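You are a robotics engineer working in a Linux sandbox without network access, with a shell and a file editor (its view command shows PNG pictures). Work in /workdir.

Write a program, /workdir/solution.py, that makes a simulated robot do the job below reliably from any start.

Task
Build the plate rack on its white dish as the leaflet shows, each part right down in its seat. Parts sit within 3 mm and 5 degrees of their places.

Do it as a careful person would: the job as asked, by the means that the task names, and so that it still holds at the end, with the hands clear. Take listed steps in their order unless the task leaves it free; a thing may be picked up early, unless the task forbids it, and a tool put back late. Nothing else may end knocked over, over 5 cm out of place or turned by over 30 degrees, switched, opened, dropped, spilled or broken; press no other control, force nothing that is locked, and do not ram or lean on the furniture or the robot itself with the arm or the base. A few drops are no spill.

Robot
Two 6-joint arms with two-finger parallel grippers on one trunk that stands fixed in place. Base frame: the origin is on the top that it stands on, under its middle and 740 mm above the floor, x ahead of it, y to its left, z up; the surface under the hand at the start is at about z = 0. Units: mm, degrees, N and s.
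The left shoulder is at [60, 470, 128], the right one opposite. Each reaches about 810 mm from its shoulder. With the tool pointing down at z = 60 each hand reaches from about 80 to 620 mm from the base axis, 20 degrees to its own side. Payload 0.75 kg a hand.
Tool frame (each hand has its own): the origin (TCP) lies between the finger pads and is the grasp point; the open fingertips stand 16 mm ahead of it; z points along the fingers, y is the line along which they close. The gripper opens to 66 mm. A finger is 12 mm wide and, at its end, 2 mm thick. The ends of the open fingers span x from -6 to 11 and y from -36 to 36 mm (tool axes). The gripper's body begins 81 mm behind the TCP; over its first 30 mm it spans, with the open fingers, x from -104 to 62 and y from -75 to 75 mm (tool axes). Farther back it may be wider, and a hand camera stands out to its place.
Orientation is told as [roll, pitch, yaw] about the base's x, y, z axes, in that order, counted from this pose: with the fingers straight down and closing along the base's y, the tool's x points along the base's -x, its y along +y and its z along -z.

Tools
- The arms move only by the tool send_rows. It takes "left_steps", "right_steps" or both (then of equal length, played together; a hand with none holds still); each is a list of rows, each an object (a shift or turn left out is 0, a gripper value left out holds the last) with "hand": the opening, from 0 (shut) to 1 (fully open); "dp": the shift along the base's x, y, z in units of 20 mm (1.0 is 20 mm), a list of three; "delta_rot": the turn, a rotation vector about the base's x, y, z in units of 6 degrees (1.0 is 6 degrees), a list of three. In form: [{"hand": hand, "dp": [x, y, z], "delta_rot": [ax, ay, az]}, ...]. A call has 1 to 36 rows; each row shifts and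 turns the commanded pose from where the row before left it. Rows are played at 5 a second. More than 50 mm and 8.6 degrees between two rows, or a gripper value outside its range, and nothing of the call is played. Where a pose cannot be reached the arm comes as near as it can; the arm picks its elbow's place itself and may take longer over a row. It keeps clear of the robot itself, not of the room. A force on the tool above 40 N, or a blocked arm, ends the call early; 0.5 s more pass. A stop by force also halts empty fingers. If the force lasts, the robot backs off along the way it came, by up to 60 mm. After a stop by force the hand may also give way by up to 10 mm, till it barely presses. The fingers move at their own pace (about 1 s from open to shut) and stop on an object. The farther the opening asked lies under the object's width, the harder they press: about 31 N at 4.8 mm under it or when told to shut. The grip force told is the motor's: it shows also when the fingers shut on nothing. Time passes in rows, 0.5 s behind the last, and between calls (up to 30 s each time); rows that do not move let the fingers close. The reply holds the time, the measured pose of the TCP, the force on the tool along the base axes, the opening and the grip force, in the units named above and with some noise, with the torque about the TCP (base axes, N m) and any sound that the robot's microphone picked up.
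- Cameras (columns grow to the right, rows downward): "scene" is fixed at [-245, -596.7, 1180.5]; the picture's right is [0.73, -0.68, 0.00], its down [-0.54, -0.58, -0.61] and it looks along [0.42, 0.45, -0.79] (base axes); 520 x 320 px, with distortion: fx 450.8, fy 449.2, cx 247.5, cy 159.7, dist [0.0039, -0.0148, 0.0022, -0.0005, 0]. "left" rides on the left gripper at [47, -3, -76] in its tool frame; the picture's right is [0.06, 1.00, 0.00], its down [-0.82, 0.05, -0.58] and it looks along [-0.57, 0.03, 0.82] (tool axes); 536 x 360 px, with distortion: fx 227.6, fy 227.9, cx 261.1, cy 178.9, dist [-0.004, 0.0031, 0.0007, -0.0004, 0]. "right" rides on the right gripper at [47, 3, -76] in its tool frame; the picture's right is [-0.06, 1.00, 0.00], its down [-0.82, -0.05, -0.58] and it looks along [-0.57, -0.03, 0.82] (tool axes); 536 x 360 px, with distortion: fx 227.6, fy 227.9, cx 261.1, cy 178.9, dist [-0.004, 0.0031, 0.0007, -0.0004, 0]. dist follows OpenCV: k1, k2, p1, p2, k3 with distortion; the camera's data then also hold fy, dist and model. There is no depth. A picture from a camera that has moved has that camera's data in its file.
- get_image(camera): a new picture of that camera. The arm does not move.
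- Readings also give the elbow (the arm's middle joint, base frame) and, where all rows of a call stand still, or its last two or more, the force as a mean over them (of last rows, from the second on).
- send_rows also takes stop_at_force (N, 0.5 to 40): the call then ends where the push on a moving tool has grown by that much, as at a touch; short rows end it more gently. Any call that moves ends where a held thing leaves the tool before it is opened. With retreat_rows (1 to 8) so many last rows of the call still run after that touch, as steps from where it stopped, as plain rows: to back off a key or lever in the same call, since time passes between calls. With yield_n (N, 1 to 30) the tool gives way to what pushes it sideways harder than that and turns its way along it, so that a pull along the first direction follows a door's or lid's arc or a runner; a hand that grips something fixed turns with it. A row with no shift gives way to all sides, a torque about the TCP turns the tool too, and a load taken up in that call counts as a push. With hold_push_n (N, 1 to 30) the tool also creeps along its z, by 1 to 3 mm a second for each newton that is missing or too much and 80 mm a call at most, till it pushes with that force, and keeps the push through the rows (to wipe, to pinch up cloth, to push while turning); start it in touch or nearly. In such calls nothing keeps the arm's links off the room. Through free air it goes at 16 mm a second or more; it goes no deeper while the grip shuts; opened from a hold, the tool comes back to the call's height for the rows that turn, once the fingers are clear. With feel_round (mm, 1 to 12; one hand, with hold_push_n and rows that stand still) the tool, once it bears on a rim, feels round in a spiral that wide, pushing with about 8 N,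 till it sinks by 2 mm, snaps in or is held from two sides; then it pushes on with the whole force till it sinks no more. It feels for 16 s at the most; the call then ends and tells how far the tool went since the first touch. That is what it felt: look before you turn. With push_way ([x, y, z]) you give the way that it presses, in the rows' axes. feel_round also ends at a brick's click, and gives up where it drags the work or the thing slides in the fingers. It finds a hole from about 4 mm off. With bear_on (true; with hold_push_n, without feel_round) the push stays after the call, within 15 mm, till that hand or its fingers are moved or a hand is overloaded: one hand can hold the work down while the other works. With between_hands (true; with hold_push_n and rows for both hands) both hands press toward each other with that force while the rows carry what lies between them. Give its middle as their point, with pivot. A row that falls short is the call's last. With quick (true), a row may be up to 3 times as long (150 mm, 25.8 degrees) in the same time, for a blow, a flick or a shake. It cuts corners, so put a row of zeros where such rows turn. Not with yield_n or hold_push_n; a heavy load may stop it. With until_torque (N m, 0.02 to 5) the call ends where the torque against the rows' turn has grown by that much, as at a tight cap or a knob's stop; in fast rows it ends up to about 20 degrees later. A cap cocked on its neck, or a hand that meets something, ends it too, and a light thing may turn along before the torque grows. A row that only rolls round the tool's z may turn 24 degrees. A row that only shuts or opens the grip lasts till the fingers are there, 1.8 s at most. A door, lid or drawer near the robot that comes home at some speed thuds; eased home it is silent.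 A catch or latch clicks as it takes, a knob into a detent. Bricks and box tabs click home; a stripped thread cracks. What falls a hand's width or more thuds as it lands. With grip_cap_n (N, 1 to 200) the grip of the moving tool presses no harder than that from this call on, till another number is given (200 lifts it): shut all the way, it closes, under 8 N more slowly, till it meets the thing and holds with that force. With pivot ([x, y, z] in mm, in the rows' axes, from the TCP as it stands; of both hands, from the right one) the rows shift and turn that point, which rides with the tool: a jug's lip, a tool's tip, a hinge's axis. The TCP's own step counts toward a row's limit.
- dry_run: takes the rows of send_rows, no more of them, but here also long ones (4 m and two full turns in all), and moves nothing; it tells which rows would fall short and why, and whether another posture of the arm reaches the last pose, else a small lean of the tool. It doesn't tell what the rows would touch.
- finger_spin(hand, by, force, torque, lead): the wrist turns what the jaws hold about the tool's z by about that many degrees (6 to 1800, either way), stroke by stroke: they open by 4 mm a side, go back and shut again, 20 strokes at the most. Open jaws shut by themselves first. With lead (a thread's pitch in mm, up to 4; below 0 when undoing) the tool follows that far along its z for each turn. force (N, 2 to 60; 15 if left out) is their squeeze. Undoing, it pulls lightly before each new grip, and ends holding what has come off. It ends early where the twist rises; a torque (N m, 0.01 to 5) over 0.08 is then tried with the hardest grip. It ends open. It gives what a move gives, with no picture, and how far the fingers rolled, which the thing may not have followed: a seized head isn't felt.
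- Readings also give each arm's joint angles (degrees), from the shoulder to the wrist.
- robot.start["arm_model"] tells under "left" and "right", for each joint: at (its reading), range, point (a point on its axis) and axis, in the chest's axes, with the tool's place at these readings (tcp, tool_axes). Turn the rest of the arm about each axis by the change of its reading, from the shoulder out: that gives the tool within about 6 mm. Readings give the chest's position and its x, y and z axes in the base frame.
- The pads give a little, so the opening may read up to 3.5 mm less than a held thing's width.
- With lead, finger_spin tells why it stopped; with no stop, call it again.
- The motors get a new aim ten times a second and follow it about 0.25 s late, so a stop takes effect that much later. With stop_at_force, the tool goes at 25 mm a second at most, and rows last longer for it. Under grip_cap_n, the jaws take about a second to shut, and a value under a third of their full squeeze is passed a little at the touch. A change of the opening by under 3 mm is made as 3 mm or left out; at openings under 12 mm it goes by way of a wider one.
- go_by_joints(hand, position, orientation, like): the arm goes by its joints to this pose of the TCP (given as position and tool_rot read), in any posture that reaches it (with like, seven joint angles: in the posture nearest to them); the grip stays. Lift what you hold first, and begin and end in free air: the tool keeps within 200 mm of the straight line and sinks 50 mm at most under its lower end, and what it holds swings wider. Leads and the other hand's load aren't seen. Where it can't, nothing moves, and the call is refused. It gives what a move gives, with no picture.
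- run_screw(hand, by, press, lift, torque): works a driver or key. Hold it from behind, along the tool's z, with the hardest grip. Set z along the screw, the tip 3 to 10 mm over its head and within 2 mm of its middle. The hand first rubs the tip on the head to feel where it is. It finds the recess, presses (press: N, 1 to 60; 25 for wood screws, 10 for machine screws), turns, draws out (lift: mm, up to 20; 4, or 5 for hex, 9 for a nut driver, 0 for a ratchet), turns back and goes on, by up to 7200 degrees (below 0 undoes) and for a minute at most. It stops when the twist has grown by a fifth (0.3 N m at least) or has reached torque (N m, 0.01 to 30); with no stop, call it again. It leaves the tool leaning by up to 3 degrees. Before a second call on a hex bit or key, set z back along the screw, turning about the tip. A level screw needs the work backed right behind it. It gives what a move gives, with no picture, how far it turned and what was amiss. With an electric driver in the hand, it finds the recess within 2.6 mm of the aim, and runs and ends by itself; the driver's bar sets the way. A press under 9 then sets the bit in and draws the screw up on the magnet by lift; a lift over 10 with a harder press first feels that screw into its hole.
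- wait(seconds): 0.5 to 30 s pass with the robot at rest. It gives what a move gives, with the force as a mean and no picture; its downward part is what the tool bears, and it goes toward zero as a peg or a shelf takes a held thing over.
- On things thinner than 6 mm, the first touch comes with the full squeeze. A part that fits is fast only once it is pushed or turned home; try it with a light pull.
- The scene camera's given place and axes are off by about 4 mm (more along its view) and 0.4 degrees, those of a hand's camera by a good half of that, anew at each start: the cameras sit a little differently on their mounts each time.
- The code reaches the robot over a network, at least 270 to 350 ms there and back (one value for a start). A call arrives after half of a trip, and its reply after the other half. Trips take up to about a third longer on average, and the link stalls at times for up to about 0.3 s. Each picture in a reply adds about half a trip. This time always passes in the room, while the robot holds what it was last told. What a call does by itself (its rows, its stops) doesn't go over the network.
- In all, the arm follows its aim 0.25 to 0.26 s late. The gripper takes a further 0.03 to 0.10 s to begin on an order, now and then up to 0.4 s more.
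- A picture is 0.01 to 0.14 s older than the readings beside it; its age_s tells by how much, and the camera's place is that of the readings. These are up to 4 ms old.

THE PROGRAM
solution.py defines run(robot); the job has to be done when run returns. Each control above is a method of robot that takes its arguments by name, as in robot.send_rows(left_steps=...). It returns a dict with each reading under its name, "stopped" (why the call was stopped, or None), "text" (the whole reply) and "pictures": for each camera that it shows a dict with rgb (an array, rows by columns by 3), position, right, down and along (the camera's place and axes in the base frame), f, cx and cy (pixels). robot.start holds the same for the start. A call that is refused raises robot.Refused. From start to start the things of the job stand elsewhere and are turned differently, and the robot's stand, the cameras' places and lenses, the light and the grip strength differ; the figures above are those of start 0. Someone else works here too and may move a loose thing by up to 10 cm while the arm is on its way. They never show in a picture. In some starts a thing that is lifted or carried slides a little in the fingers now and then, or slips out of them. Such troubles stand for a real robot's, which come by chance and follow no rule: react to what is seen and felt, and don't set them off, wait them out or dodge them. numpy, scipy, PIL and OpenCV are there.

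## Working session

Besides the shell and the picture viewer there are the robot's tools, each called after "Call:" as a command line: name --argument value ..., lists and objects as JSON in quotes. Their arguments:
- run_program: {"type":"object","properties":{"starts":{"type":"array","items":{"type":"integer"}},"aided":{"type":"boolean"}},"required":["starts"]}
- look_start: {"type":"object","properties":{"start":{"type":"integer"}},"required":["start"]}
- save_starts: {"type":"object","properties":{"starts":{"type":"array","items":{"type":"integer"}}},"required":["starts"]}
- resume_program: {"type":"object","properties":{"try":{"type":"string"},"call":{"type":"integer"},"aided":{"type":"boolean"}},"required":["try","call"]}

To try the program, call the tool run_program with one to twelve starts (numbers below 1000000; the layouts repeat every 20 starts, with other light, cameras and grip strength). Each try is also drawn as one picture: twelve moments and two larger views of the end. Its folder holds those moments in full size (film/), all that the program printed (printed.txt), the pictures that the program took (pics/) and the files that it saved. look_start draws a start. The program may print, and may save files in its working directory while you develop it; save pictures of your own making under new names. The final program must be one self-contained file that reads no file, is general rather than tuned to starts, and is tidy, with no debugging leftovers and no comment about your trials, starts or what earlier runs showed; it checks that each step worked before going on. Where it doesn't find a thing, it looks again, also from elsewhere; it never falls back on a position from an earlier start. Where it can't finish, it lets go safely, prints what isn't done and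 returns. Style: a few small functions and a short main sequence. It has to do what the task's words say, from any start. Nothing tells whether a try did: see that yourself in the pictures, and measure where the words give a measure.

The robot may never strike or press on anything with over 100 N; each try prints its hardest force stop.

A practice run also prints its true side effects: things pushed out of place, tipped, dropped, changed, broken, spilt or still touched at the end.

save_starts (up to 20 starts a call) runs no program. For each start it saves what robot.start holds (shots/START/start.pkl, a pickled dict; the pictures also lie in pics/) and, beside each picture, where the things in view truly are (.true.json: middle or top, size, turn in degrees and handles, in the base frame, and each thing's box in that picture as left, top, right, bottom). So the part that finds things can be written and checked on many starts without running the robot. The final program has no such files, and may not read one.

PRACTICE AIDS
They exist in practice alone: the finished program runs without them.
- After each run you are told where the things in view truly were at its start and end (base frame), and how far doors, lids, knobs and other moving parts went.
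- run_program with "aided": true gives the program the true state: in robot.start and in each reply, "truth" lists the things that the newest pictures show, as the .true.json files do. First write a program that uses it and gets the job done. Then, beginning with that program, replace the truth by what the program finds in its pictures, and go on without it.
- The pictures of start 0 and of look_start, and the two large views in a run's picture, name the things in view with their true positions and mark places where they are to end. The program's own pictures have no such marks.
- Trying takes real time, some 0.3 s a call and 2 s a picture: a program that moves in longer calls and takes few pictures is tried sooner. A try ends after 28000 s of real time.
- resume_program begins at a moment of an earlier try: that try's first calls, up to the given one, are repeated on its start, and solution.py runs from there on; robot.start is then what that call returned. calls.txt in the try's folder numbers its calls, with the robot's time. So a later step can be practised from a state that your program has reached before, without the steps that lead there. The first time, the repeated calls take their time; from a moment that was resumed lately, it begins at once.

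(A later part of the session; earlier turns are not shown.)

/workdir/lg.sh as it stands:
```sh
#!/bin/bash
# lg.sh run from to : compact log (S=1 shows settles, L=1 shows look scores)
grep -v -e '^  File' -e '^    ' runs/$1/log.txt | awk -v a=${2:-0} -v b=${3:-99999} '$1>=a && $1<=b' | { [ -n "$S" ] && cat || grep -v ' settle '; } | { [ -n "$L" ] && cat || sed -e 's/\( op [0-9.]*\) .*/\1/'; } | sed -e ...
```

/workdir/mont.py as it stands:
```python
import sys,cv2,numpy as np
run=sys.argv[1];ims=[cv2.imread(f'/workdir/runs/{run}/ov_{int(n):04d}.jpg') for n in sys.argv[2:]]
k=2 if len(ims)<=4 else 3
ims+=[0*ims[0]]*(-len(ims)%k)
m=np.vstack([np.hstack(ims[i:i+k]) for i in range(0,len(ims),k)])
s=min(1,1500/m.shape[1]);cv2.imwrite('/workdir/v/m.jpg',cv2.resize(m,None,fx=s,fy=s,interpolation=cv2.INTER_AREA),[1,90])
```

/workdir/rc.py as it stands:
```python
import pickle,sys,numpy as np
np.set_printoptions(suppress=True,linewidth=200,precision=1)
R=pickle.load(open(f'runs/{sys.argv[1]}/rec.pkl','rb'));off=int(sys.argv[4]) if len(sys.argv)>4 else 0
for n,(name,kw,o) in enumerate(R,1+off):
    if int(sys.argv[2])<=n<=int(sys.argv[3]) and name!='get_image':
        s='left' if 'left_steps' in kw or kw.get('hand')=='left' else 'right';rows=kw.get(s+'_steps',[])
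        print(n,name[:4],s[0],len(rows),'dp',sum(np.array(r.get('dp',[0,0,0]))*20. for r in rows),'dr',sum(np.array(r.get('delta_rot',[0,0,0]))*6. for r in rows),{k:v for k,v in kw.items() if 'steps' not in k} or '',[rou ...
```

View /workdir/v/m.jpg

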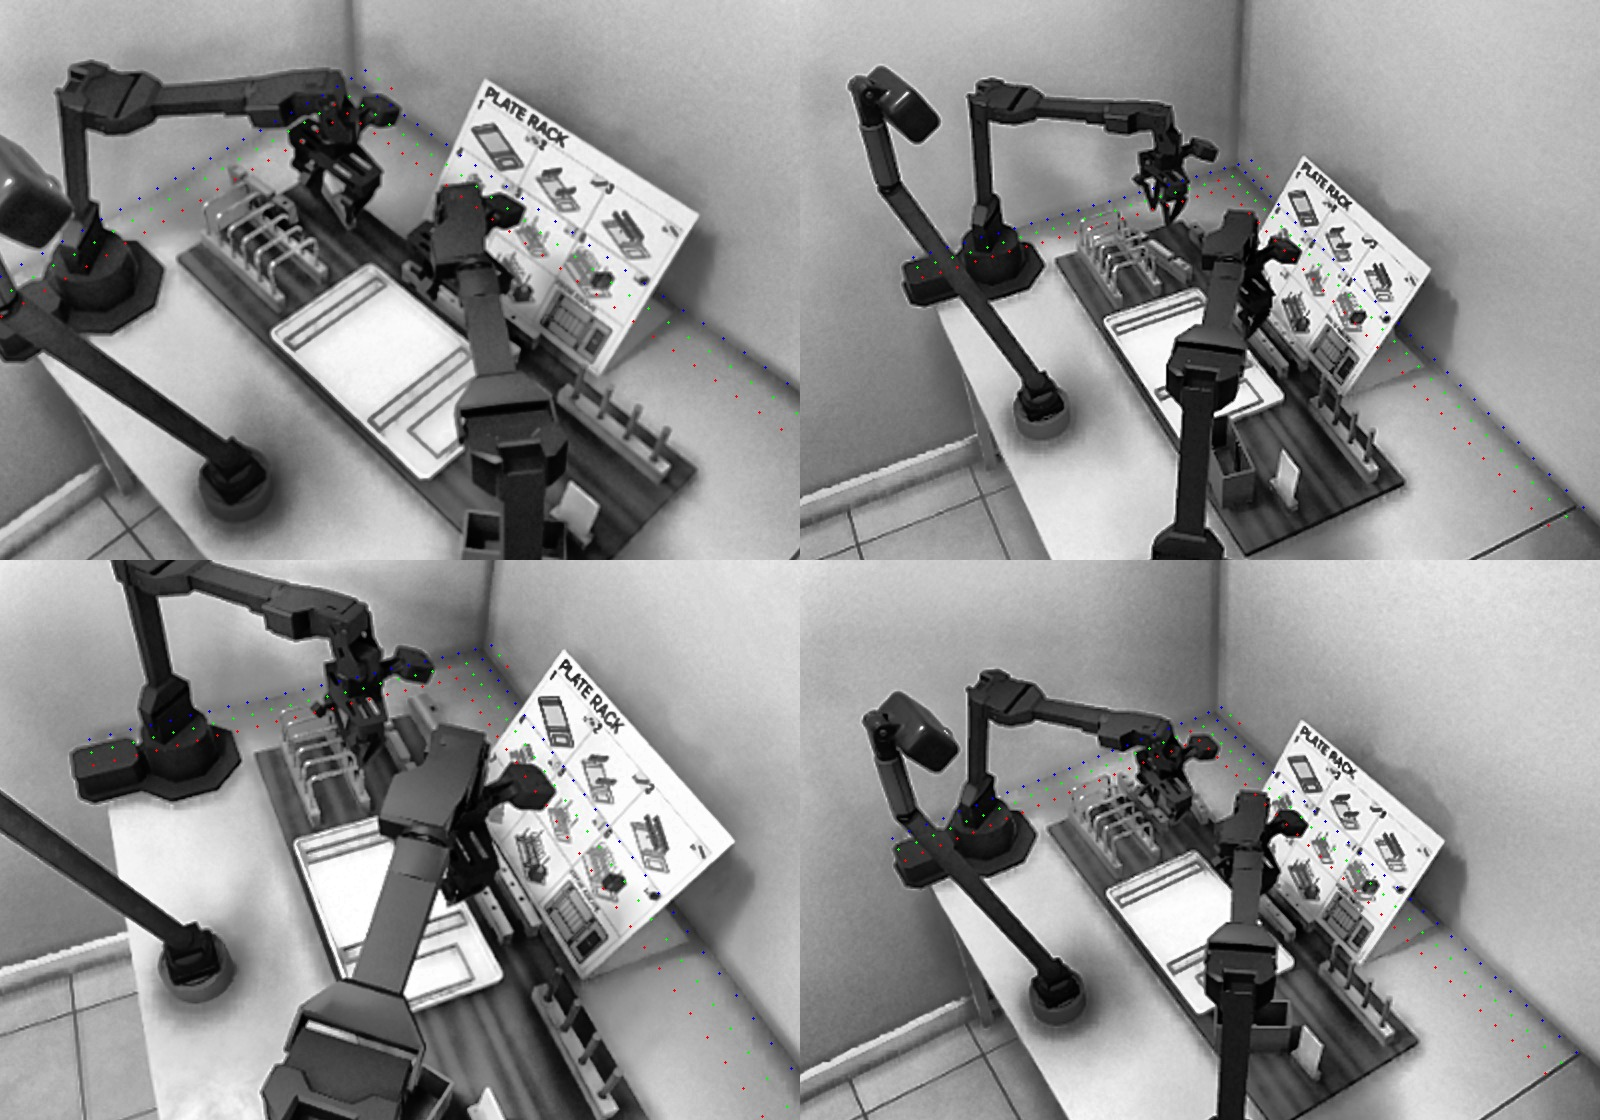

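```bash
cd /workdir; ./lg.sh 022_start54 22 110 | cut -c1-200; python rc.py 022_start54 50 60
```

```text
22 56 travel room 30 height 190 2
24 60 travel room 30 height 221 2
26 64 > find
26 64 guess dish 0.21 264 [302 7.7 20.4 0.9 -0 -1.7]
26 64 guess dish 0.17 248 [301.1 18.5 15.7 2.3 0.5 -1.6]
26 64 guess dish 0.11 251 [300.9 18.4 15.5 2.3 0.7 -1.6]
26 64 guess dish 0.1 265 [302 7.7 20.4 0.9 -0 -1.7]
26 64 guess dish 0.1 -13 [304.4 85.7 21.6 -1 -0.1 178.2]
26 64 guess dish 0.04 149 [310 24 26.2 6 -9 4 ]
26 64 guess dish 0.02 57 [307.3 33.8 27.9 10.8 -4.3 1 ]
26 64 > find
26 64 guess dish 0.2 541 [306.8 -7.5 10.8 -2.1 0.9 -0.8]
26 64 guess dish 0.17 530 [306 -18.1 8.6 -3.7 0.4 -0.7]
26 64 guess dish 0.17 539 [307 -13.9 12.2 -2.2 0 -0.4]
26 64 guess dish 0.12 533 [304.8 -14.3 5.6 -2.5 0.8 -0.4]
26 64 guess dish 0.1 525 [307.2 -21.8 11.5 -5 0.1 -0.9]
26 64 guess dish 0.08 207 [307.6 64.1 9 2 0 179.6]
26 64 guess dish 0.06 -144 [210.7 -166 14.4 -0.2 6 86.7]
26 64 guess dish 0 539 [307 -13.9 12.2 -2.2 0 -0.4]
26 64 guess dish 0 534 [304.7 -12.7 4.5 -1.9 0.8 -0.4]
26 64 guess dish 0 542 [303.1 -7.6 9.6 -1.9 1.4 -0.7]
26 64 guess dish 0 543 [306.8 -7.5 10.8 -2.1 0.9 -0.8]
26 64 guess dish 0 539 [308.7 -4.9 8.9 -0.9 1 -0.9]
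26 64 guess dish 0 533 [312.3 -17.4 8.4 -2.1 1.2 -0.5]
26 64 > find
26 64 guess hoop stand 0.21 350 [293.8 311.8 18.3 -0.7 1.5 -0.3]
26 64 guess hoop stand 0.2 350 [293.2 313.6 16.5 0.2 1 -0 ]
26 64 guess hoop stand 0.19 356 [293.9 311.9 18.1 0.6 -1.3 179.7]
26 64 guess hoop stand 0.18 174 [293 277 17.1 -0.3 1.2 -0 ]
26 64 guess hoop stand 0.18 225 [293.1 349.8 17 0.2 1.1 -0 ]
26 64 guess hoop stand 0.17 181 [293.6 273.2 17.5 1.4 -1.3 179.6]
26 64 > find
26 64 guess peg stand 0.4 266 [454.3 -313.3 18.4 0.3 -0 -89.8]
26 64 guess peg stand 0.32 263 [454.1 -311.8 16.6 -0.4 0.2 90 ]
26 64 guess peg stand 0.3 264 [454.2 -312.4 15.4 -0.8 0.1 89.9]
26 64 guess peg stand 0.29 263 [454.2 -312.5 15.3 0.8 -0.2 -90.1]
26 64 guess peg stand 0.26 81 [454 -358.2 15.4 0.3 0.4 -90.1]
26 64 guess peg stand 0.25 262 [454.2 -312 16.8 -0.4 0.3 90 ]
26 64 guess peg stand 0.19 263 [454.3 -313.2 18.3 -0.3 -0 90.2]
26 64 guess peg stand 0.15 -85 [447.4 -196 9.8 -5 -2 -88.7]
26 64 guess peg stand 0.15 263 [454 -312.4 15.5 -0.8 0.1 89.9]
26 64 > find
26 64 guess cup 0.28 177 [203.6 -334.9 14.7 -0.1 0.3 35.6]
26 64 guess cup 0.15 179 [204.5 -331.8 12.5 0.1 0.4 -144.6]
26 64 guess cup 0.12 186 [204 -332.9 13.6 -0.1 0.3 35.8]
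26 64 guess cup 0.11 174 [199.9 -337.4 15.6 -0 3.5 35.7]
26 64 guess cup 0.07 176 [204.3 -331.6 12.4 -0.1 -0.2 35.2]
26 64 > find
26 64 guess rail 0.46 441 [449.1 -1 16.4 1.3 -0.1 90.3]
26 64 guess rail 0.44 484 [497.9 0.2 15.6 -2.9 -0.4 90.3]
26 64 guess rail 0.42 150 [446.1 60.1 12.8 5.7 2 90.4]
26 64 guess rail 0.4 439 [449.9 0.7 16.9 -0 0.4 -90 ]
26 64 guess rail 0.39 133 [448.9 -80.6 20.2 3.2 -2.6 90 ]
26 64 guess rail 0.38 482 [498.3 -0.4 15.9 -4.2 -0 90.1]
26 64 guess rail 0.29 -4 [443.9 141.9 13.5 -3.3 6 -87.3]
26 64 > find
26 64 guess bar 0.42 65 [445.9 23.4 13.9 5.5 -2 89.8]
26 64 guess bar 0.4 245 [440.4 312.4 16.7 0 0.3 90.2]
26 64 guess bar 0.4 -16 [446.8 79.7 17 5 -1.1 89.9]
26 64 guess bar 0.4 245 [438.1 313.1 17.8 -3.9 0.4 -89.9]
26 64 guess bar 0.4 50 [446.3 40.8 12.1 5.1 4.7 90.5]
26 64 guess bar 0.36 40 [446.9 -18.6 16.8 4.8 2.5 90.4]
26 64 guess bar 0.35 113 [449 27.2 0.2 -0.2 -1.9 89.8]
26 64 guess bar 0.34 -8 [447.1 -78 19.2 5.2 3.4 90.5]
26 64 guess bar 0.32 94 [437.2 295.6 21.9 -5.7 -0.6 -89.9]
26 64 guess bar 0.32 245 [438.2 313.6 18.6 -3.9 0.7 -90 ]
26 64 > find
26 64 guess rail 0.43 440 [449.1 -0.9 16.5 1.2 -0.1 90.2]
26 64 guess rail 0.42 439 [449.9 0.7 17.2 0 0.3 -90 ]
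26 64 guess rail 0.4 436 [449.1 -0.2 15.8 1.2 -0.3 90.2]
26 64 guess rail 0.39 83 [446.8 47.7 22 -5.7 -3.7 -89.5]
26 64 guess rail 0.38 146 [447.3 -49.1 21 -5.1 4 -90.2]
26 64 guess rail 0.37 449 [449.9 1.8 18.3 -0 0.7 -90 ]
26 64 guess rail 0.29 452 [449.8 -2.4 17.5 0.9 -0.3 -89.8]
26 64 guess rail 0.23 35 [450.4 -146.8 11.9 0.6 -0.3 91.1]
26 64 guess rail 0.23 166 [449.9 -70.7 22.2 -1 -0.3 -89.8]
26 64 guess rail 0.23 74 [450.1 -121.3 16.8 0.5 -0.3 91.1]
26 64 > find
26 64 guess bar 0.13 -13 [445.9 93.9 19.8 3.6 -8.6 91.5]
26 64 guess bar 0.31 187 [528.9 378.5 10.6 90.2 -0.6 93.3]
26 64 guess bar 0.29 187 [528.3 378.4 12.6 90.5 -1.4 93.5]
26 64 guess bar 0.21 188 [528.5 378.7 9.5 89.2 2.1 92.5]
26 64 guess bar 0.2 187 [526.4 378.3 16 89.4 1.3 92.7]
26 64 guess bar 0.18 95 [568.8 381.1 10.6 90.4 -0.6 -87 ]
26 64 guess bar 0.18 188 [526.7 379.1 11.2 89.7 0.3 93 ]
26 64 > find
26 64 guess divider stand 0.31 -22 [566.5 33.7 18 7.2 -2.9 -102.5]
26 64 guess divider stand 0.27 69 [299.8 -365.6 14.6 3.6 0.2 90.3]
26 64 guess divider stand 0.24 -19 [564.3 25.6 22.4 7.6 -5.6 -102.7]
26 64 guess divider stand 0.23 68 [300.3 -366.6 16.8 2.9 0.5 89.5]
26 64 guess divider stand 0.21 -29 [582.3 -91.4 18.6 0.2 -4.7 89.3]
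26 64 guess divider stand 0.19 -16 [568.7 40.1 15.7 5.8 -3.1 -102.9]
26 64 > next_move
26 64 === move bar 0 left grip 1
26 64 > approach
26 64 travel room 30 height 227 2
27 100 travel room 30 height 108 2
29 107 look l [439.8 336.9 110.7 179.9 19.8 90 ] op 66.0  bar [440.4 314.3 16.3 -0.1 0.6 -90 ] dish: [133.3 312.6 0.5 -0.1 0.6 -90.3] true [437 312 36] yaw -90.0 tilt 0 err [1.8 0.4 0.5]
32 112 look l [438 330.1 87.2 -179.7 19.6 89.7] op 34.1  bar [440.6 314.1 15.9 -0.1 0.5 -90 ] dish: [133.4 312.4 0.1 -0.1 0.5 -90.3] true [437 312 36] yaw -90.0 tilt 0 err [1.9 0.2 0.1]
34 116 look l [437.2 316 45.9 -179.9 19.4 90 ] op 34.1  bar [440.2 313.6 15.5 -0.1 0.2 -89.9] dish: [133.3 311.9 -0.2 -0.1 0.2 -90.2] true [437 312 36] yaw -90.0 tilt 0 err [1.8 -0.1 -0.2]
35 118 > grasp
36 120 grasp off [1.2 -0 0.2] [0 0.2 -0 ] op 17.4
36 120 > lift
38 124 look l [440 312.8 92 179.8 20.2 89.9] op 17.4  bar held [9.9 0.7 28.3 179.8 -19.5 179.9] dish: [134.1 310.8 46.3 -0 -0.6 -90.3] true [437 312 83] yaw -90.0 tilt 0 err [2.6 -1 -0.7]
38 124 > insert
38 124 travel room 21 height 112 2
41 134 look l [309.5 -59.4 137.2 179 19.4 179.6] op 17.4  bar held [9.7 0.9 28.5 179.7 -19.9 179.9] dish: [1.3 -58.9 91.4 0.6 0.4 -0.4] true [306 -60 128] yaw 0.0 tilt 1 err [0.9 0.9 -0.7]
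43 138 look l [308.8 -59.8 72.1 179.4 19.9 -179.9] op 17.4  bar held [9.8 0.9 28.6 179.7 -19.9 179.9] dish: [0.9 -59.5 26.1 0.2 -0 -0 ] true [306 -60 63] yaw 0.0 tilt 0 err [0.4 0.4 -0.9]
45 141 look l [308.5 -61 67.5 179.5 19.9 -179.8] op 17.4  bar held [9.7 0.9 28.7 179.6 -19.8 179.9] dish: [0.7 -60.7 21.5 0.1 -0.1 0.1] true [305 -61 59] yaw 0.0 tilt 0 err [1.2 0.3 -1.5]
46 144 sink [0.1 0.3 1.4 0 0.9 1.4]
47 147 lower [1.8 -0.2 1.7] 3.6
48 149 lower [1.5 -0.2 0.9] 5.8
49 149 look l [309.6 -61.7 50.8 179.9 20 -179.6] op 17.4  bar held [10.2 0.8 28.1 179.7 -21 180 ] dish: [1.2 -61.7 5.1 -0.2 1 0.1] true [307 -62 42] yaw 0.0 tilt 0 err [0 0.4 -0.9]
49 149 after lower [1.6 0.8]
49 149 > let_go
53 157 look l [284.7 -62.1 115.3 -179.9 20 -179.8] op 66.0  bar [309.3 -60.6 21.7 0.1 0.2 0.4] dish: [0.9 -61.3 5.9 0.1 0.2 0 ] true [307 -62 42] yaw 0.0 tilt 0 err [-0.6 0.6 -0.1]
53 157 check bar 1.0 0.2 1 lean 0.2
53 157 > next_move
53 157 === move bar [435.1 313.6 111.1 132 90 39.5] left grip 15
53 157 > approach
53 157 travel room 30 height 208 3
56 177 look l [540.3 473.2 68.4 -179.4 30.1 92.9] op 66.0  bar [527.4 380.5 8.1 90 0.2 93 ] dish: [221.6 378.4 -7.4 90 0.2 92.7] true [576 313 9] yaw -86.0 tilt 90 err [-28.9 66.4 -0.5]
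56 177 TROUBLE in approach the bar is not seen where it should be
56 177 SETBACK the bar is not seen where it should be
56 177 > find
56 177 travel room 30 height 190 2
57 177 !! stopped in row 6 (left hand): the arm was blocked []
57 180 TROUBLE in find the left arm was stopped: stopped in row 6 (left hand): the arm was blocked
57 180 > find
57 180 travel room 30 height 190 2
59 184 look l [476.8 416.7 226.1 179.3 -9.9 89.2] op 66.0
59 184 travel room 30 height 220 2
61 191 look l [461 309.2 220.5 180 -20.5 179.7] op 66.0
61 191 travel room 30 height 190 2
63 197 look l [486.1 138.3 176.3 179.6 0.2 89.8] op 66.0
63 197 travel room 30 height 190 2
65 204 look l [279.1 431.9 230.8 -179.9 -14.5 89.7] op 66.0
65 204 guess bar 0.07 16 [245.7 289.1 14.7 -2.5 -3.1 -89.8]
65 204 guess bar 0.04 -3 [561 319.5 18.5 -10.9 -1 -86.7]
65 204 guess bar 0.01 -42 [556.7 396.3 18.8 10 2.6 92.3]
65 204 guess bar 0.25 114 [558 312.9 11.4 91.6 0.2 93.7]
65 204 guess bar 0.25 115 [558.6 312.9 10 91.4 0.1 93.7]
65 204 guess bar 0.22 116 [561.4 312 3.5 90.2 2.4 93.3]
65 204 guess bar 0.22 112 [559.1 313.9 10.2 90.4 0.1 93.9]
65 204 > next_move
65 204 === move bar [497.6 254.9 111.2 -174.7 90 47.6] left grip 16
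65 204 > approach
65 204 travel room 30 height 65 2
68 244 look l [576 412.6 63.5 179.1 -31.3 -86.1] op 66.0  bar [559.8 313.8 9.2 90.4 0.7 94 ] dish: [253 311.5 -6.4 90.4 0.6 93.7] true [576 313 9] yaw -86.0 tilt 90 err [2.5 -0.2 0.5]
71 248 look l [574.4 402.3 50.2 179 -31 -85.3] op 55.9  bar [559.6 314.2 9.3 90.4 0.5 94 ] dish: [253 311.6 -6.2 90.4 0.4 93.7] true [576 313 9] yaw -86.0 tilt 90 err [2.4 -0.1 0.7]
73 252 look l [576.1 385.6 23.8 179.2 -30.5 -85.7] op 55.9  bar [559.7 314 9.1 90.1 0.2 94 ] dish: [253 311.5 -6.5 90.1 0.1 93.7] true [576 313 9] yaw -86.0 tilt 90 err [2.5 -0.2 0.5]
74 254 > grasp
75 256 grasp off [-0.5 -0 -0.2] [-0 0.3 -0 ] op 39.3
75 256 > lift
77 259 look l [575.4 383.8 69.9 -179.9 -30.1 -86.7] op 39.3  bar held [53.4 20.6 46.8 -89.8 30.5 179.9] dish: [252.3 310.7 40.6 90.1 -0.5 93.1] true [575 312 56] yaw -87.0 tilt 90 err [2.8 -0.3 0.5]
77 259 > insert
77 259 travel room 21 height 190 2
80 270 look l [471.5 252.4 265.2 -179.1 59.3 132.7] op 39.3  bar held [53.5 20.7 47.1 -89.8 31.1 179.9] dish: [188.1 253.9 179.4 -33.3 -89.3 75.1] true [479 239 195] yaw 177.0 tilt 89 err [-0.3 1.5 0.
82 275 look l [472.6 253.1 196.2 179.5 59 131.4] op 39.3  bar held [53.4 20.7 47.4 -89.8 31.1 179.8] dish: [190 255 110.5 -164.9 -89.9 -153.3] true [480 239 126] yaw 120.0 tilt 90 err [0.6 2.7 0.4]
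84 278 look l [472.3 253 189.6 179.7 58.9 131.8] op 39.3  bar held [53.4 20.7 47.4 -89.8 31 179.9] dish: [189.7 255.1 103.9 126.5 -89.9 -84.5] true [480 239 119] yaw 124.0 tilt 90 err [0.3 2.7 0.8]
85 281 sink [-0.4 1 -0.2 -0.3 0.2 -0.2]
86 283 sink [0.5 -0 -0.1 -0.2 0.2 -0.1]
87 285 lower [0.9 0.4 1.5] 1.9
88 287 lower [0.9 0.5 1.4] 5.6
89 287 look l [472.6 252.4 181.1 179.9 59.3 132.3] op 39.3  bar held [53.3 20.7 47.5 -89.8 31 179.9] dish: [190.5 253.9 95.4 -85.4 -89.7 127.6] true [481 238 111] yaw 131.0 tilt 90 err [0.2 2.4 0.4]
89 287 after lower [0.7 -0.1]
89 287 > let_go
93 294 look l [438.7 284.8 207.1 179.5 59.1 131.5] op 66.0  bar [496.4 256.4 111.2 81 90 -56.6] dish: [189.8 253.9 95.5 119.1 90 -18.8] true [481 239 111] yaw -161.0 tilt 90 err [-0.6 1.5 0.5]
93 294 > next_move
93 294 === move bar 1 left grip 2
93 294 > approach
93 294 travel room 30 height 267 3
96 306 look l [428 198.6 147.1 180 -60.2 42 ] op 66.0  bar [497.1 255.2 110.8 -150.1 89.8 72.8] dish: [190.6 252.7 95.2 -153.9 89.8 68.6] true [481 239 111] yaw -161.0 tilt 90 err [0.3 0.2 0.1]
99 311 look l [442 209.6 135.5 -179.7 -60.2 42.3] op 34.1  bar [497 255.2 110.8 -140.3 89.9 82.8] dish: [190.4 252.7 95.2 -146.6 89.8 76.1] true [481 239 111] yaw -161.0 tilt 90 err [0.2 0.2 0.1]
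101 315 look l [474.2 238.4 110.9 -179.8 -60.1 43.1] op 34.1  bar [496.8 255.1 110.8 -139.2 89.9 83.7] dish: [190.4 252.5 95.2 -145.4 89.8 77.1] true [481 239 111] yaw -161.0 tilt 90 err [0.1 0 0.2]
102 318 > grasp
103 320 grasp off [1.1 -0 0.3] [0 0.2 -0 ] op 17.4
103 320 > lift
105 323 look l [475.5 236.8 159.5 179.9 -60 42.7] op 17.4  bar held [14.8 0.5 24.4 179.8 -30.2 180 ] dish: [190.5 253.2 144.5 160.6 89.8 23 ] true [480 239 160] yaw -34.0 tilt 90 err [1.2 0.7 0.4]
105 323 > insert
105 323 travel room 30 height 195 2
108 334 look l [308.9 137.7 134.6 179.9 30.5 -179.4] op 17.4  bar held [14.7 0.5 24.2 179.8 -30.3 180 ] dish: [-0.1 138.6 90.6 -0.1 -0.2 0.4] true [305 140 126] yaw 0.0 tilt 0 err [0.3 -1.3 0.6]
110 339 look l [309.6 139.2 71 179.7 30 -179.9] op 17.4  bar held [14.6 0.5 24.2 179.8 -30.3 180 ] dish: [0.4 140.4 27 0.1 0.3 0 ] true [305 141 63] yaw 0.0 tilt 0 err [1 -0.7 -0 ]
50 send l 2 dp [0. 0. 0.] dr [0. 0. 0.]  [34] -> [308.9, -60.6, 55.7] [2.1, -21.1, -2.0] F [0.7, -1.5, 0.4] 34.6 151.9 
51 send l 13 dp [-21.5   0.6  78.1] dr [-1.8 -0.7  0.3]   -> [284.3, -60.2, 115.9] [2.0, -20.8, -2.0] F [0.2, -0.8, -2.0] 34.6 155.3 
52 send l 2 dp [0. 0. 0.] dr [0. 0. 0.]  [66] -> [284.0, -60.4, 119.2] [1.8, -20.8, -1.9] F [-0.3, 1.1, -1.2] 66.0 157.0 
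54 send l 36 dp [260.3 454.3  78.3] dr [-14.3  18.3 -73.8]   -> [546.7, 392.7, 204.6] [-9.9, -18.6, -75.0] F [6.8, -1.1, 1.3] 66.0 172.9 
55 send l 15 dp [  -7.3   81.8 -151.6] dr [ -8.5  -7.9 -10.2]   -> [536.6, 469.1, 68.6] [-1.1, -29.0, -89.8] F [0.8, 0.2, 1.4] 66.0 176.7 
57 send l 20 dp [-71.2 -64.3 163. ] dr [40.5 -1.5 -3.2]   -> [539.1, 467.3, 135.9] [-1.2, -29.4, -89.3] F [0.6, -0.1, 1.0] 66.0 179.7 stopped in row 6 (left hand): the arm was blocked; the commanded pose is now the measured one
58 send l 17 dp [-68.  -49.9  97.3] dr [40.6 -2.5 -2.9]   -> [474.6, 415.6, 227.1] [-0.4, 11.4, -92.4] F [4.0, -1.4, 2.0] 66.0 184.0 
60 send l 25 dp [ -13.7 -107.4   -9.9] dr [ 4.2 12.4 89.9]   -> [458.1, 310.0, 222.6] [1.3, 20.7, -1.5] F [-4.7, 1.7, -1.9] 66.0 190.7 
```

```bash
cd /workdir; for s in 47 55; do n=$(grep -m1 'SETBACK the rail is not' runs/022_start$s/log.txt | awk '{print $1}'); echo == $s $n; L=1 W=260 ./lg.sh 022_start$s $((n-8)) $((n+14)); done
```

```text
== 47 208
200 673 look l [253.7 34.3 80 -178.6 28.9 89.5] op 15.0 rai:29/0.64 rai:58/0.45 div:45/0.28  rail held [7.5 -0.7 7.1 -178.7 -29 179.2] dish: [-47.6 38.4 54.5 -0.2 0.1 -90.3] true [260 36 88] yaw -90.0 tilt 0 err [-2 2.4 0.5]
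201 675 sink [0.6 0.5 0.9 0 0.5 0.1]
202 680 lower [2 -3.2 11.1] 13.8
203 682 lower [1.8 -3.8 10.8] 16.2
204 700 send {'feel_round': 2.5} [': [0.2, -1.0, -1.9]'] [-1.5, -1.7, 8.2]
205 700 !! stopped in row 4 (left hand): the force on the tool changed by as much as was asked; the commanded pose now lies on the row's line, as far along as the tool got []
205 701 send {'stop_at_force': 2} [] [0.4, 1.0, 1.4]
205 701 felt [5.9 8.7]
206 719 send {'feel_round': 2.5} [': [0.1, -0.4, -1.2]'] [-4.1, 2.1, 8.6]
207 719 !! stopped in row 3 (left hand): the force on the tool changed by as much as was asked; the commanded pose now lies on the row's line, as far along as the tool got []
207 720 send {'stop_at_force': 2} [] [0.7, -0.1, -0.7]
207 720 felt [9 9.3]
208 720 look l [257.6 24.3 53.8 -179.3 31.4 89.2] op 15.0 rai?:29/0.07 rai:48/0.39 div:49/0.20  rail held [7.6 -0.8 7.1 -178.7 -29 179.2] dish: [-43.6 27.9 28.1 0.3 -2.3 -90.3] true [264 26 66] yaw -90.0 tilt 0 err [-2.2 2.6 -3.9]
208 720 TROUBLE in insert the rail is not seen where it should be
208 720 SETBACK the rail is not seen where it should be
208 720 > free_hand
209 723 > insert
209 723 travel room 30 height 113 2
211 728 look l [445.5 -7.2 116.1 -179.3 29.7 88.7] op 15.0 dis?:171/0.23 rai?:29/0.05 bar:126/0.41  rail held [7.6 -0.7 6.9 -178.7 -29 179.2] dish: [144.2 -2.4 90.7 0.4 -0.6 -90.7] true [451 -4 129] yaw -90.0 tilt 2 err [-1.4 1.8 -4.3]
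211 728 TROUBLE in insert the rail is not seen where it should be
212 728 !! stopped in row 26 (left hand): the force on the tool changed by as much as was asked; the commanded pose now lies on the row's line, as far along as the tool got []
212 735 send {'stop_at_force': 12} [] [-0.3, -1.8, -0.1]
212 735 > let_go
215 742 > find
215 742 travel room 30 height 200 2
216 749 travel room 30 height 190 2
218 755 look r [479.9 -141.4 173.3 179.8 -0.2 -89.8] op 65.9 dis:279/0.30 hoo:64/0.49 rai:200/0.57 bar:72/0.42
218 755 travel room 30 height 200 2
219 762 travel room 30 height 190 2
221 768 look l [483.7 135 182.2 179.6 0.2 89.8] op 65.9 dis?:162/0.21 cup:110/0.32 bar:44/0.30 rai:198/0.62 bar:110/0.57 peg:44/0.46
221 768 travel room 30 height 200 2
222 774 travel room 30 height 220 2
== 55 156
148 358 sink [0.9 -1.9 -2.4 1.9 -1.9 -4 ]
149 362 lower [2.1 1 15.9] 16.8
150 365 lower [3 1.2 15.9] 19.2
151 382 send {'feel_round': 2.5} ['the right tool went since the first touch: [-4.2, -5.0, -4.4]'] [-0.8, 0.7, 10.3]
152 382 !! stopped in row 5 (right hand): the force on the tool changed by as much as was asked; the commanded pose now lies on the row's line, as far along as the tool got []
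152 384 send {'stop_at_force': 2} [] [0.0, -0.5, 2.9]
152 384 felt [4.5 13.1]
153 384 !! stopped in row 5 (right hand): it sank and bears again, or is held from two sides []
153 401 send {'feel_round': 2.5} ['the right tool went since the first touch: [-0.1, 3.9, -10.7]'] [-0.7, -2.9, 3.3]
153 401 felt [2.3 4.3]
154 418 send {'feel_round': 2.5} ['the right tool went since the first touch: [-1.6, 0.0, -0.8]'] [2.1, -11.1, 10.0]
155 418 !! stopped in row 3 (right hand): the force on the tool changed by as much as was asked; the commanded pose now lies on the row's line, as far along as the tool got []
155 420 send {'stop_at_force': 2} [] [0.4, -0.2, 2.8]
155 420 felt [5.1 6.1]
156 420 look r [353.7 37.5 59.1 -176.6 34.4 -90 ] op 15.9 rai?:53/0.04  rail held [10.7 -0.1 21.2 -179.8 -29.8 179.8] dish: [46.2 41.6 20.1 -2.8 -4.6 88.5] true [351 40 56] yaw -90.0 tilt 1 err [-0.2 0.1 -2 ]
156 420 TROUBLE in insert the rail is not seen where it should be
156 420 SETBACK the rail is not seen where it should be
156 420 > free_hand
157 422 > insert
157 422 travel room 25 height 119 2
159 427 look r [495.2 -2 134.4 -179.6 30.9 -90.4] op 15.6 dis:85/0.32 rai?:51/0.05 bar:125/0.53 rai:56/0.58  rail held [10.7 -0.1 21.1 -179.8 -29.8 179.8] dish: [186.7 0.5 95.2 -0.3 -1.1 89.5] true [492 1 132] yaw -90.0 tilt 3 err [0 -0.8 -2.8]
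159 427 TROUBLE in insert the rail is not seen where it should be
160 427 !! stopped in row 31 (right hand): the force on the tool changed by as much as was asked; the commanded pose now lies on the row's line, as far along as the tool got []
160 435 send {'stop_at_force': 12} [] [2.5, 2.0, 1.7]
160 435 > let_go
163 442 > find
163 442 travel room 30 height 200 2
164 449 travel room 30 height 190 2
166 454 look l [471.3 158.4 172.1 -179.4 -0.2 90.1] op 66.0 dis:190/0.31 cup:89/0.39 bar:122/0.54 rai:49/0.58 bar:79/0.50
166 454 travel room 30 height 200 2
167 461 travel room 30 height 190 2
169 467 look r [492.7 -136.8 185.8 -179.2 0.6 -90 ] op 65.5 dis:287/0.41 hoo:52/0.53 bar:53/0.50 rai:46/0.55 bar:44/0.57
169 467 travel room 30 height 200 2
170 473 travel room 30 height 220 2
```

```bash
cd /workdir; L=1 W=260 ./lg.sh 022_start47 176 200 | grep -v guess; python mont.py 022_start47 196 200 208 211
```

```text
176 585 send {'feel_round': 2.5} [': [0.2, -1.0, -0.7]'] [-1.5, 0.4, 5.7]
177 585 !! stopped in row 3 (left hand): the force on the tool changed by as much as was asked; the commanded pose now lies on the row's line, as far along as the tool got []
177 586 send {'stop_at_force': 2} [] [-1.0, 0.5, 2.0]
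177 586 felt [5.7 9.4]
178 604 send {'feel_round': 2.5} [': [0.1, -0.4, -1.1]'] [-4.2, 5.1, 10.3]
179 604 !! stopped in row 3 (left hand): the force on the tool changed by as much as was asked; the commanded pose now lies on the row's line, as far along as the tool got []
179 606 send {'stop_at_force': 2} [] [-0.5, 1.8, 1.4]
179 606 felt [8.4 9.9]
180 606 look l [257.6 24.1 60.7 -179.1 27.2 90 ] op 15.2 rai:40/0.55 rai:41/0.41 div:53/0.28  rail held [8.6 -0.7 9.9 -179.2 -27.5 179.7] dish: [-43.8 29.2 32.3 -0.1 0.2 -89.9] true [264 27 66] yaw -90.0 tilt 0 err [-2.3 2.2 0.3]
180 606 after lower [9.7 10.5]
182 610 look l [257.8 20.1 103.8 -179.4 28.4 89.3] op 15.2 dis:69/0.50 rai:40/0.56 bar:68/0.52 rai:76/0.52  rail held [8.6 -0.7 9.7 -179.1 -27.5 179.8] dish: [-43.5 25 75.5 0.3 -1 -90.5] true [264 22 109] yaw -90.0 tilt 1 err [-2.1 3.3 0.5]
184 613 look l [258.7 29.3 95.1 -179 28.4 90.3] op 15.2 dis:55/0.51 rai:40/0.57 rai:68/0.49  rail held [8.6 -0.7 9.7 -179.1 -27.4 179.8] dish: [-42.8 33.9 66.8 -0.1 -0.9 -89.8] true [265 32 100] yaw -90.0 tilt 1 err [-2.3 2.2 0.8]
186 616 look l [257.1 30.6 84.2 -179.2 27.4 89.8] op 15.2 rai:40/0.54 rai:60/0.45 div:45/0.27  rail held [8.6 -0.7 9.7 -179.1 -27.4 179.7] dish: [-44.2 35.3 56 0.2 -0 -90.2] true [263 33 89] yaw -90.0 tilt 0 err [-1.7 2.3 1 ]
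187 618 sink [-0.1 0.3 -0.1 -0.7 0.3 -0.5]
188 622 lower [1.9 -2.5 11.4] 13.8
189 625 lower [1.9 -3 11.3] 15.7
190 642 send {'feel_round': 2.5} [': [0.2, -1.3, -1.1]'] [-4.9, 5.6, 11.1]
191 642 !! stopped in row 3 (left hand): the force on the tool changed by as much as was asked; the commanded pose now lies on the row's line, as far along as the tool got []
191 644 send {'stop_at_force': 2} [] [-0.3, 1.8, 1.4]
191 644 felt [5.3 9.3]
192 661 send {'feel_round': 2.5} [': [0.1, 0.7, -1.3]'] [-3.1, 0.2, 5.9]
193 661 !! stopped in row 3 (left hand): the force on the tool changed by as much as was asked; the commanded pose now lies on the row's line, as far along as the tool got []
193 663 send {'stop_at_force': 2} [] [-0.2, -0.1, 0.9]
193 663 felt [7.4 10 ]
194 663 look l [257.7 25.4 57.9 -178.7 29.2 89.7] op 15.0 rai:29/0.47 rai:43/0.44 div:52/0.26  rail held [6.8 -0.7 8.3 -179 -28.9 179.5] dish: [-43.6 28.7 31.7 -0.3 -0.3 -90.3] true [264 28 66] yaw -90.0 tilt 0 err [-2 0.8 -0.3]
194 663 after lower [10.3 10.1]
196 666 look l [257.9 21.3 101.3 -179 30 89.1] op 15.0 dis:60/0.43 rai:29/0.62 bar:69/0.52 rai:77/0.50  rail held [7.6 -0.8 7.1 -178.7 -29 179.2] dish: [-43.6 25.5 75.7 -0 -0.9 -90.5] true [264 23 109] yaw -90.0 tilt 1 err [-2.1 2.8 0.7]
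198 670 look l [255.3 32.6 90.2 -179.3 29.6 89.7] op 15.0 dis:45/0.41 rai:29/0.58 rai:68/0.47  rail held [7.6 -0.8 7.1 -178.7 -29.1 179.2] dish: [-46 36.7 64.6 0.3 -0.5 -89.7] true [262 35 98] yaw -90.0 tilt 1 err [-2.6 1.8 0.6]
200 673 look l [253.7 34.3 80 -178.6 28.9 89.5] op 15.0 rai:29/0.64 rai:58/0.45 div:45/0.28  rail held [7.5 -0.7 7.1 -178.7 -29 179.2] dish: [-47.6 38.4 54.5 -0.2 0.1 -90.3] true [260 36 88] yaw -90.0 tilt 0 err [-2 2.4 0.5]
```

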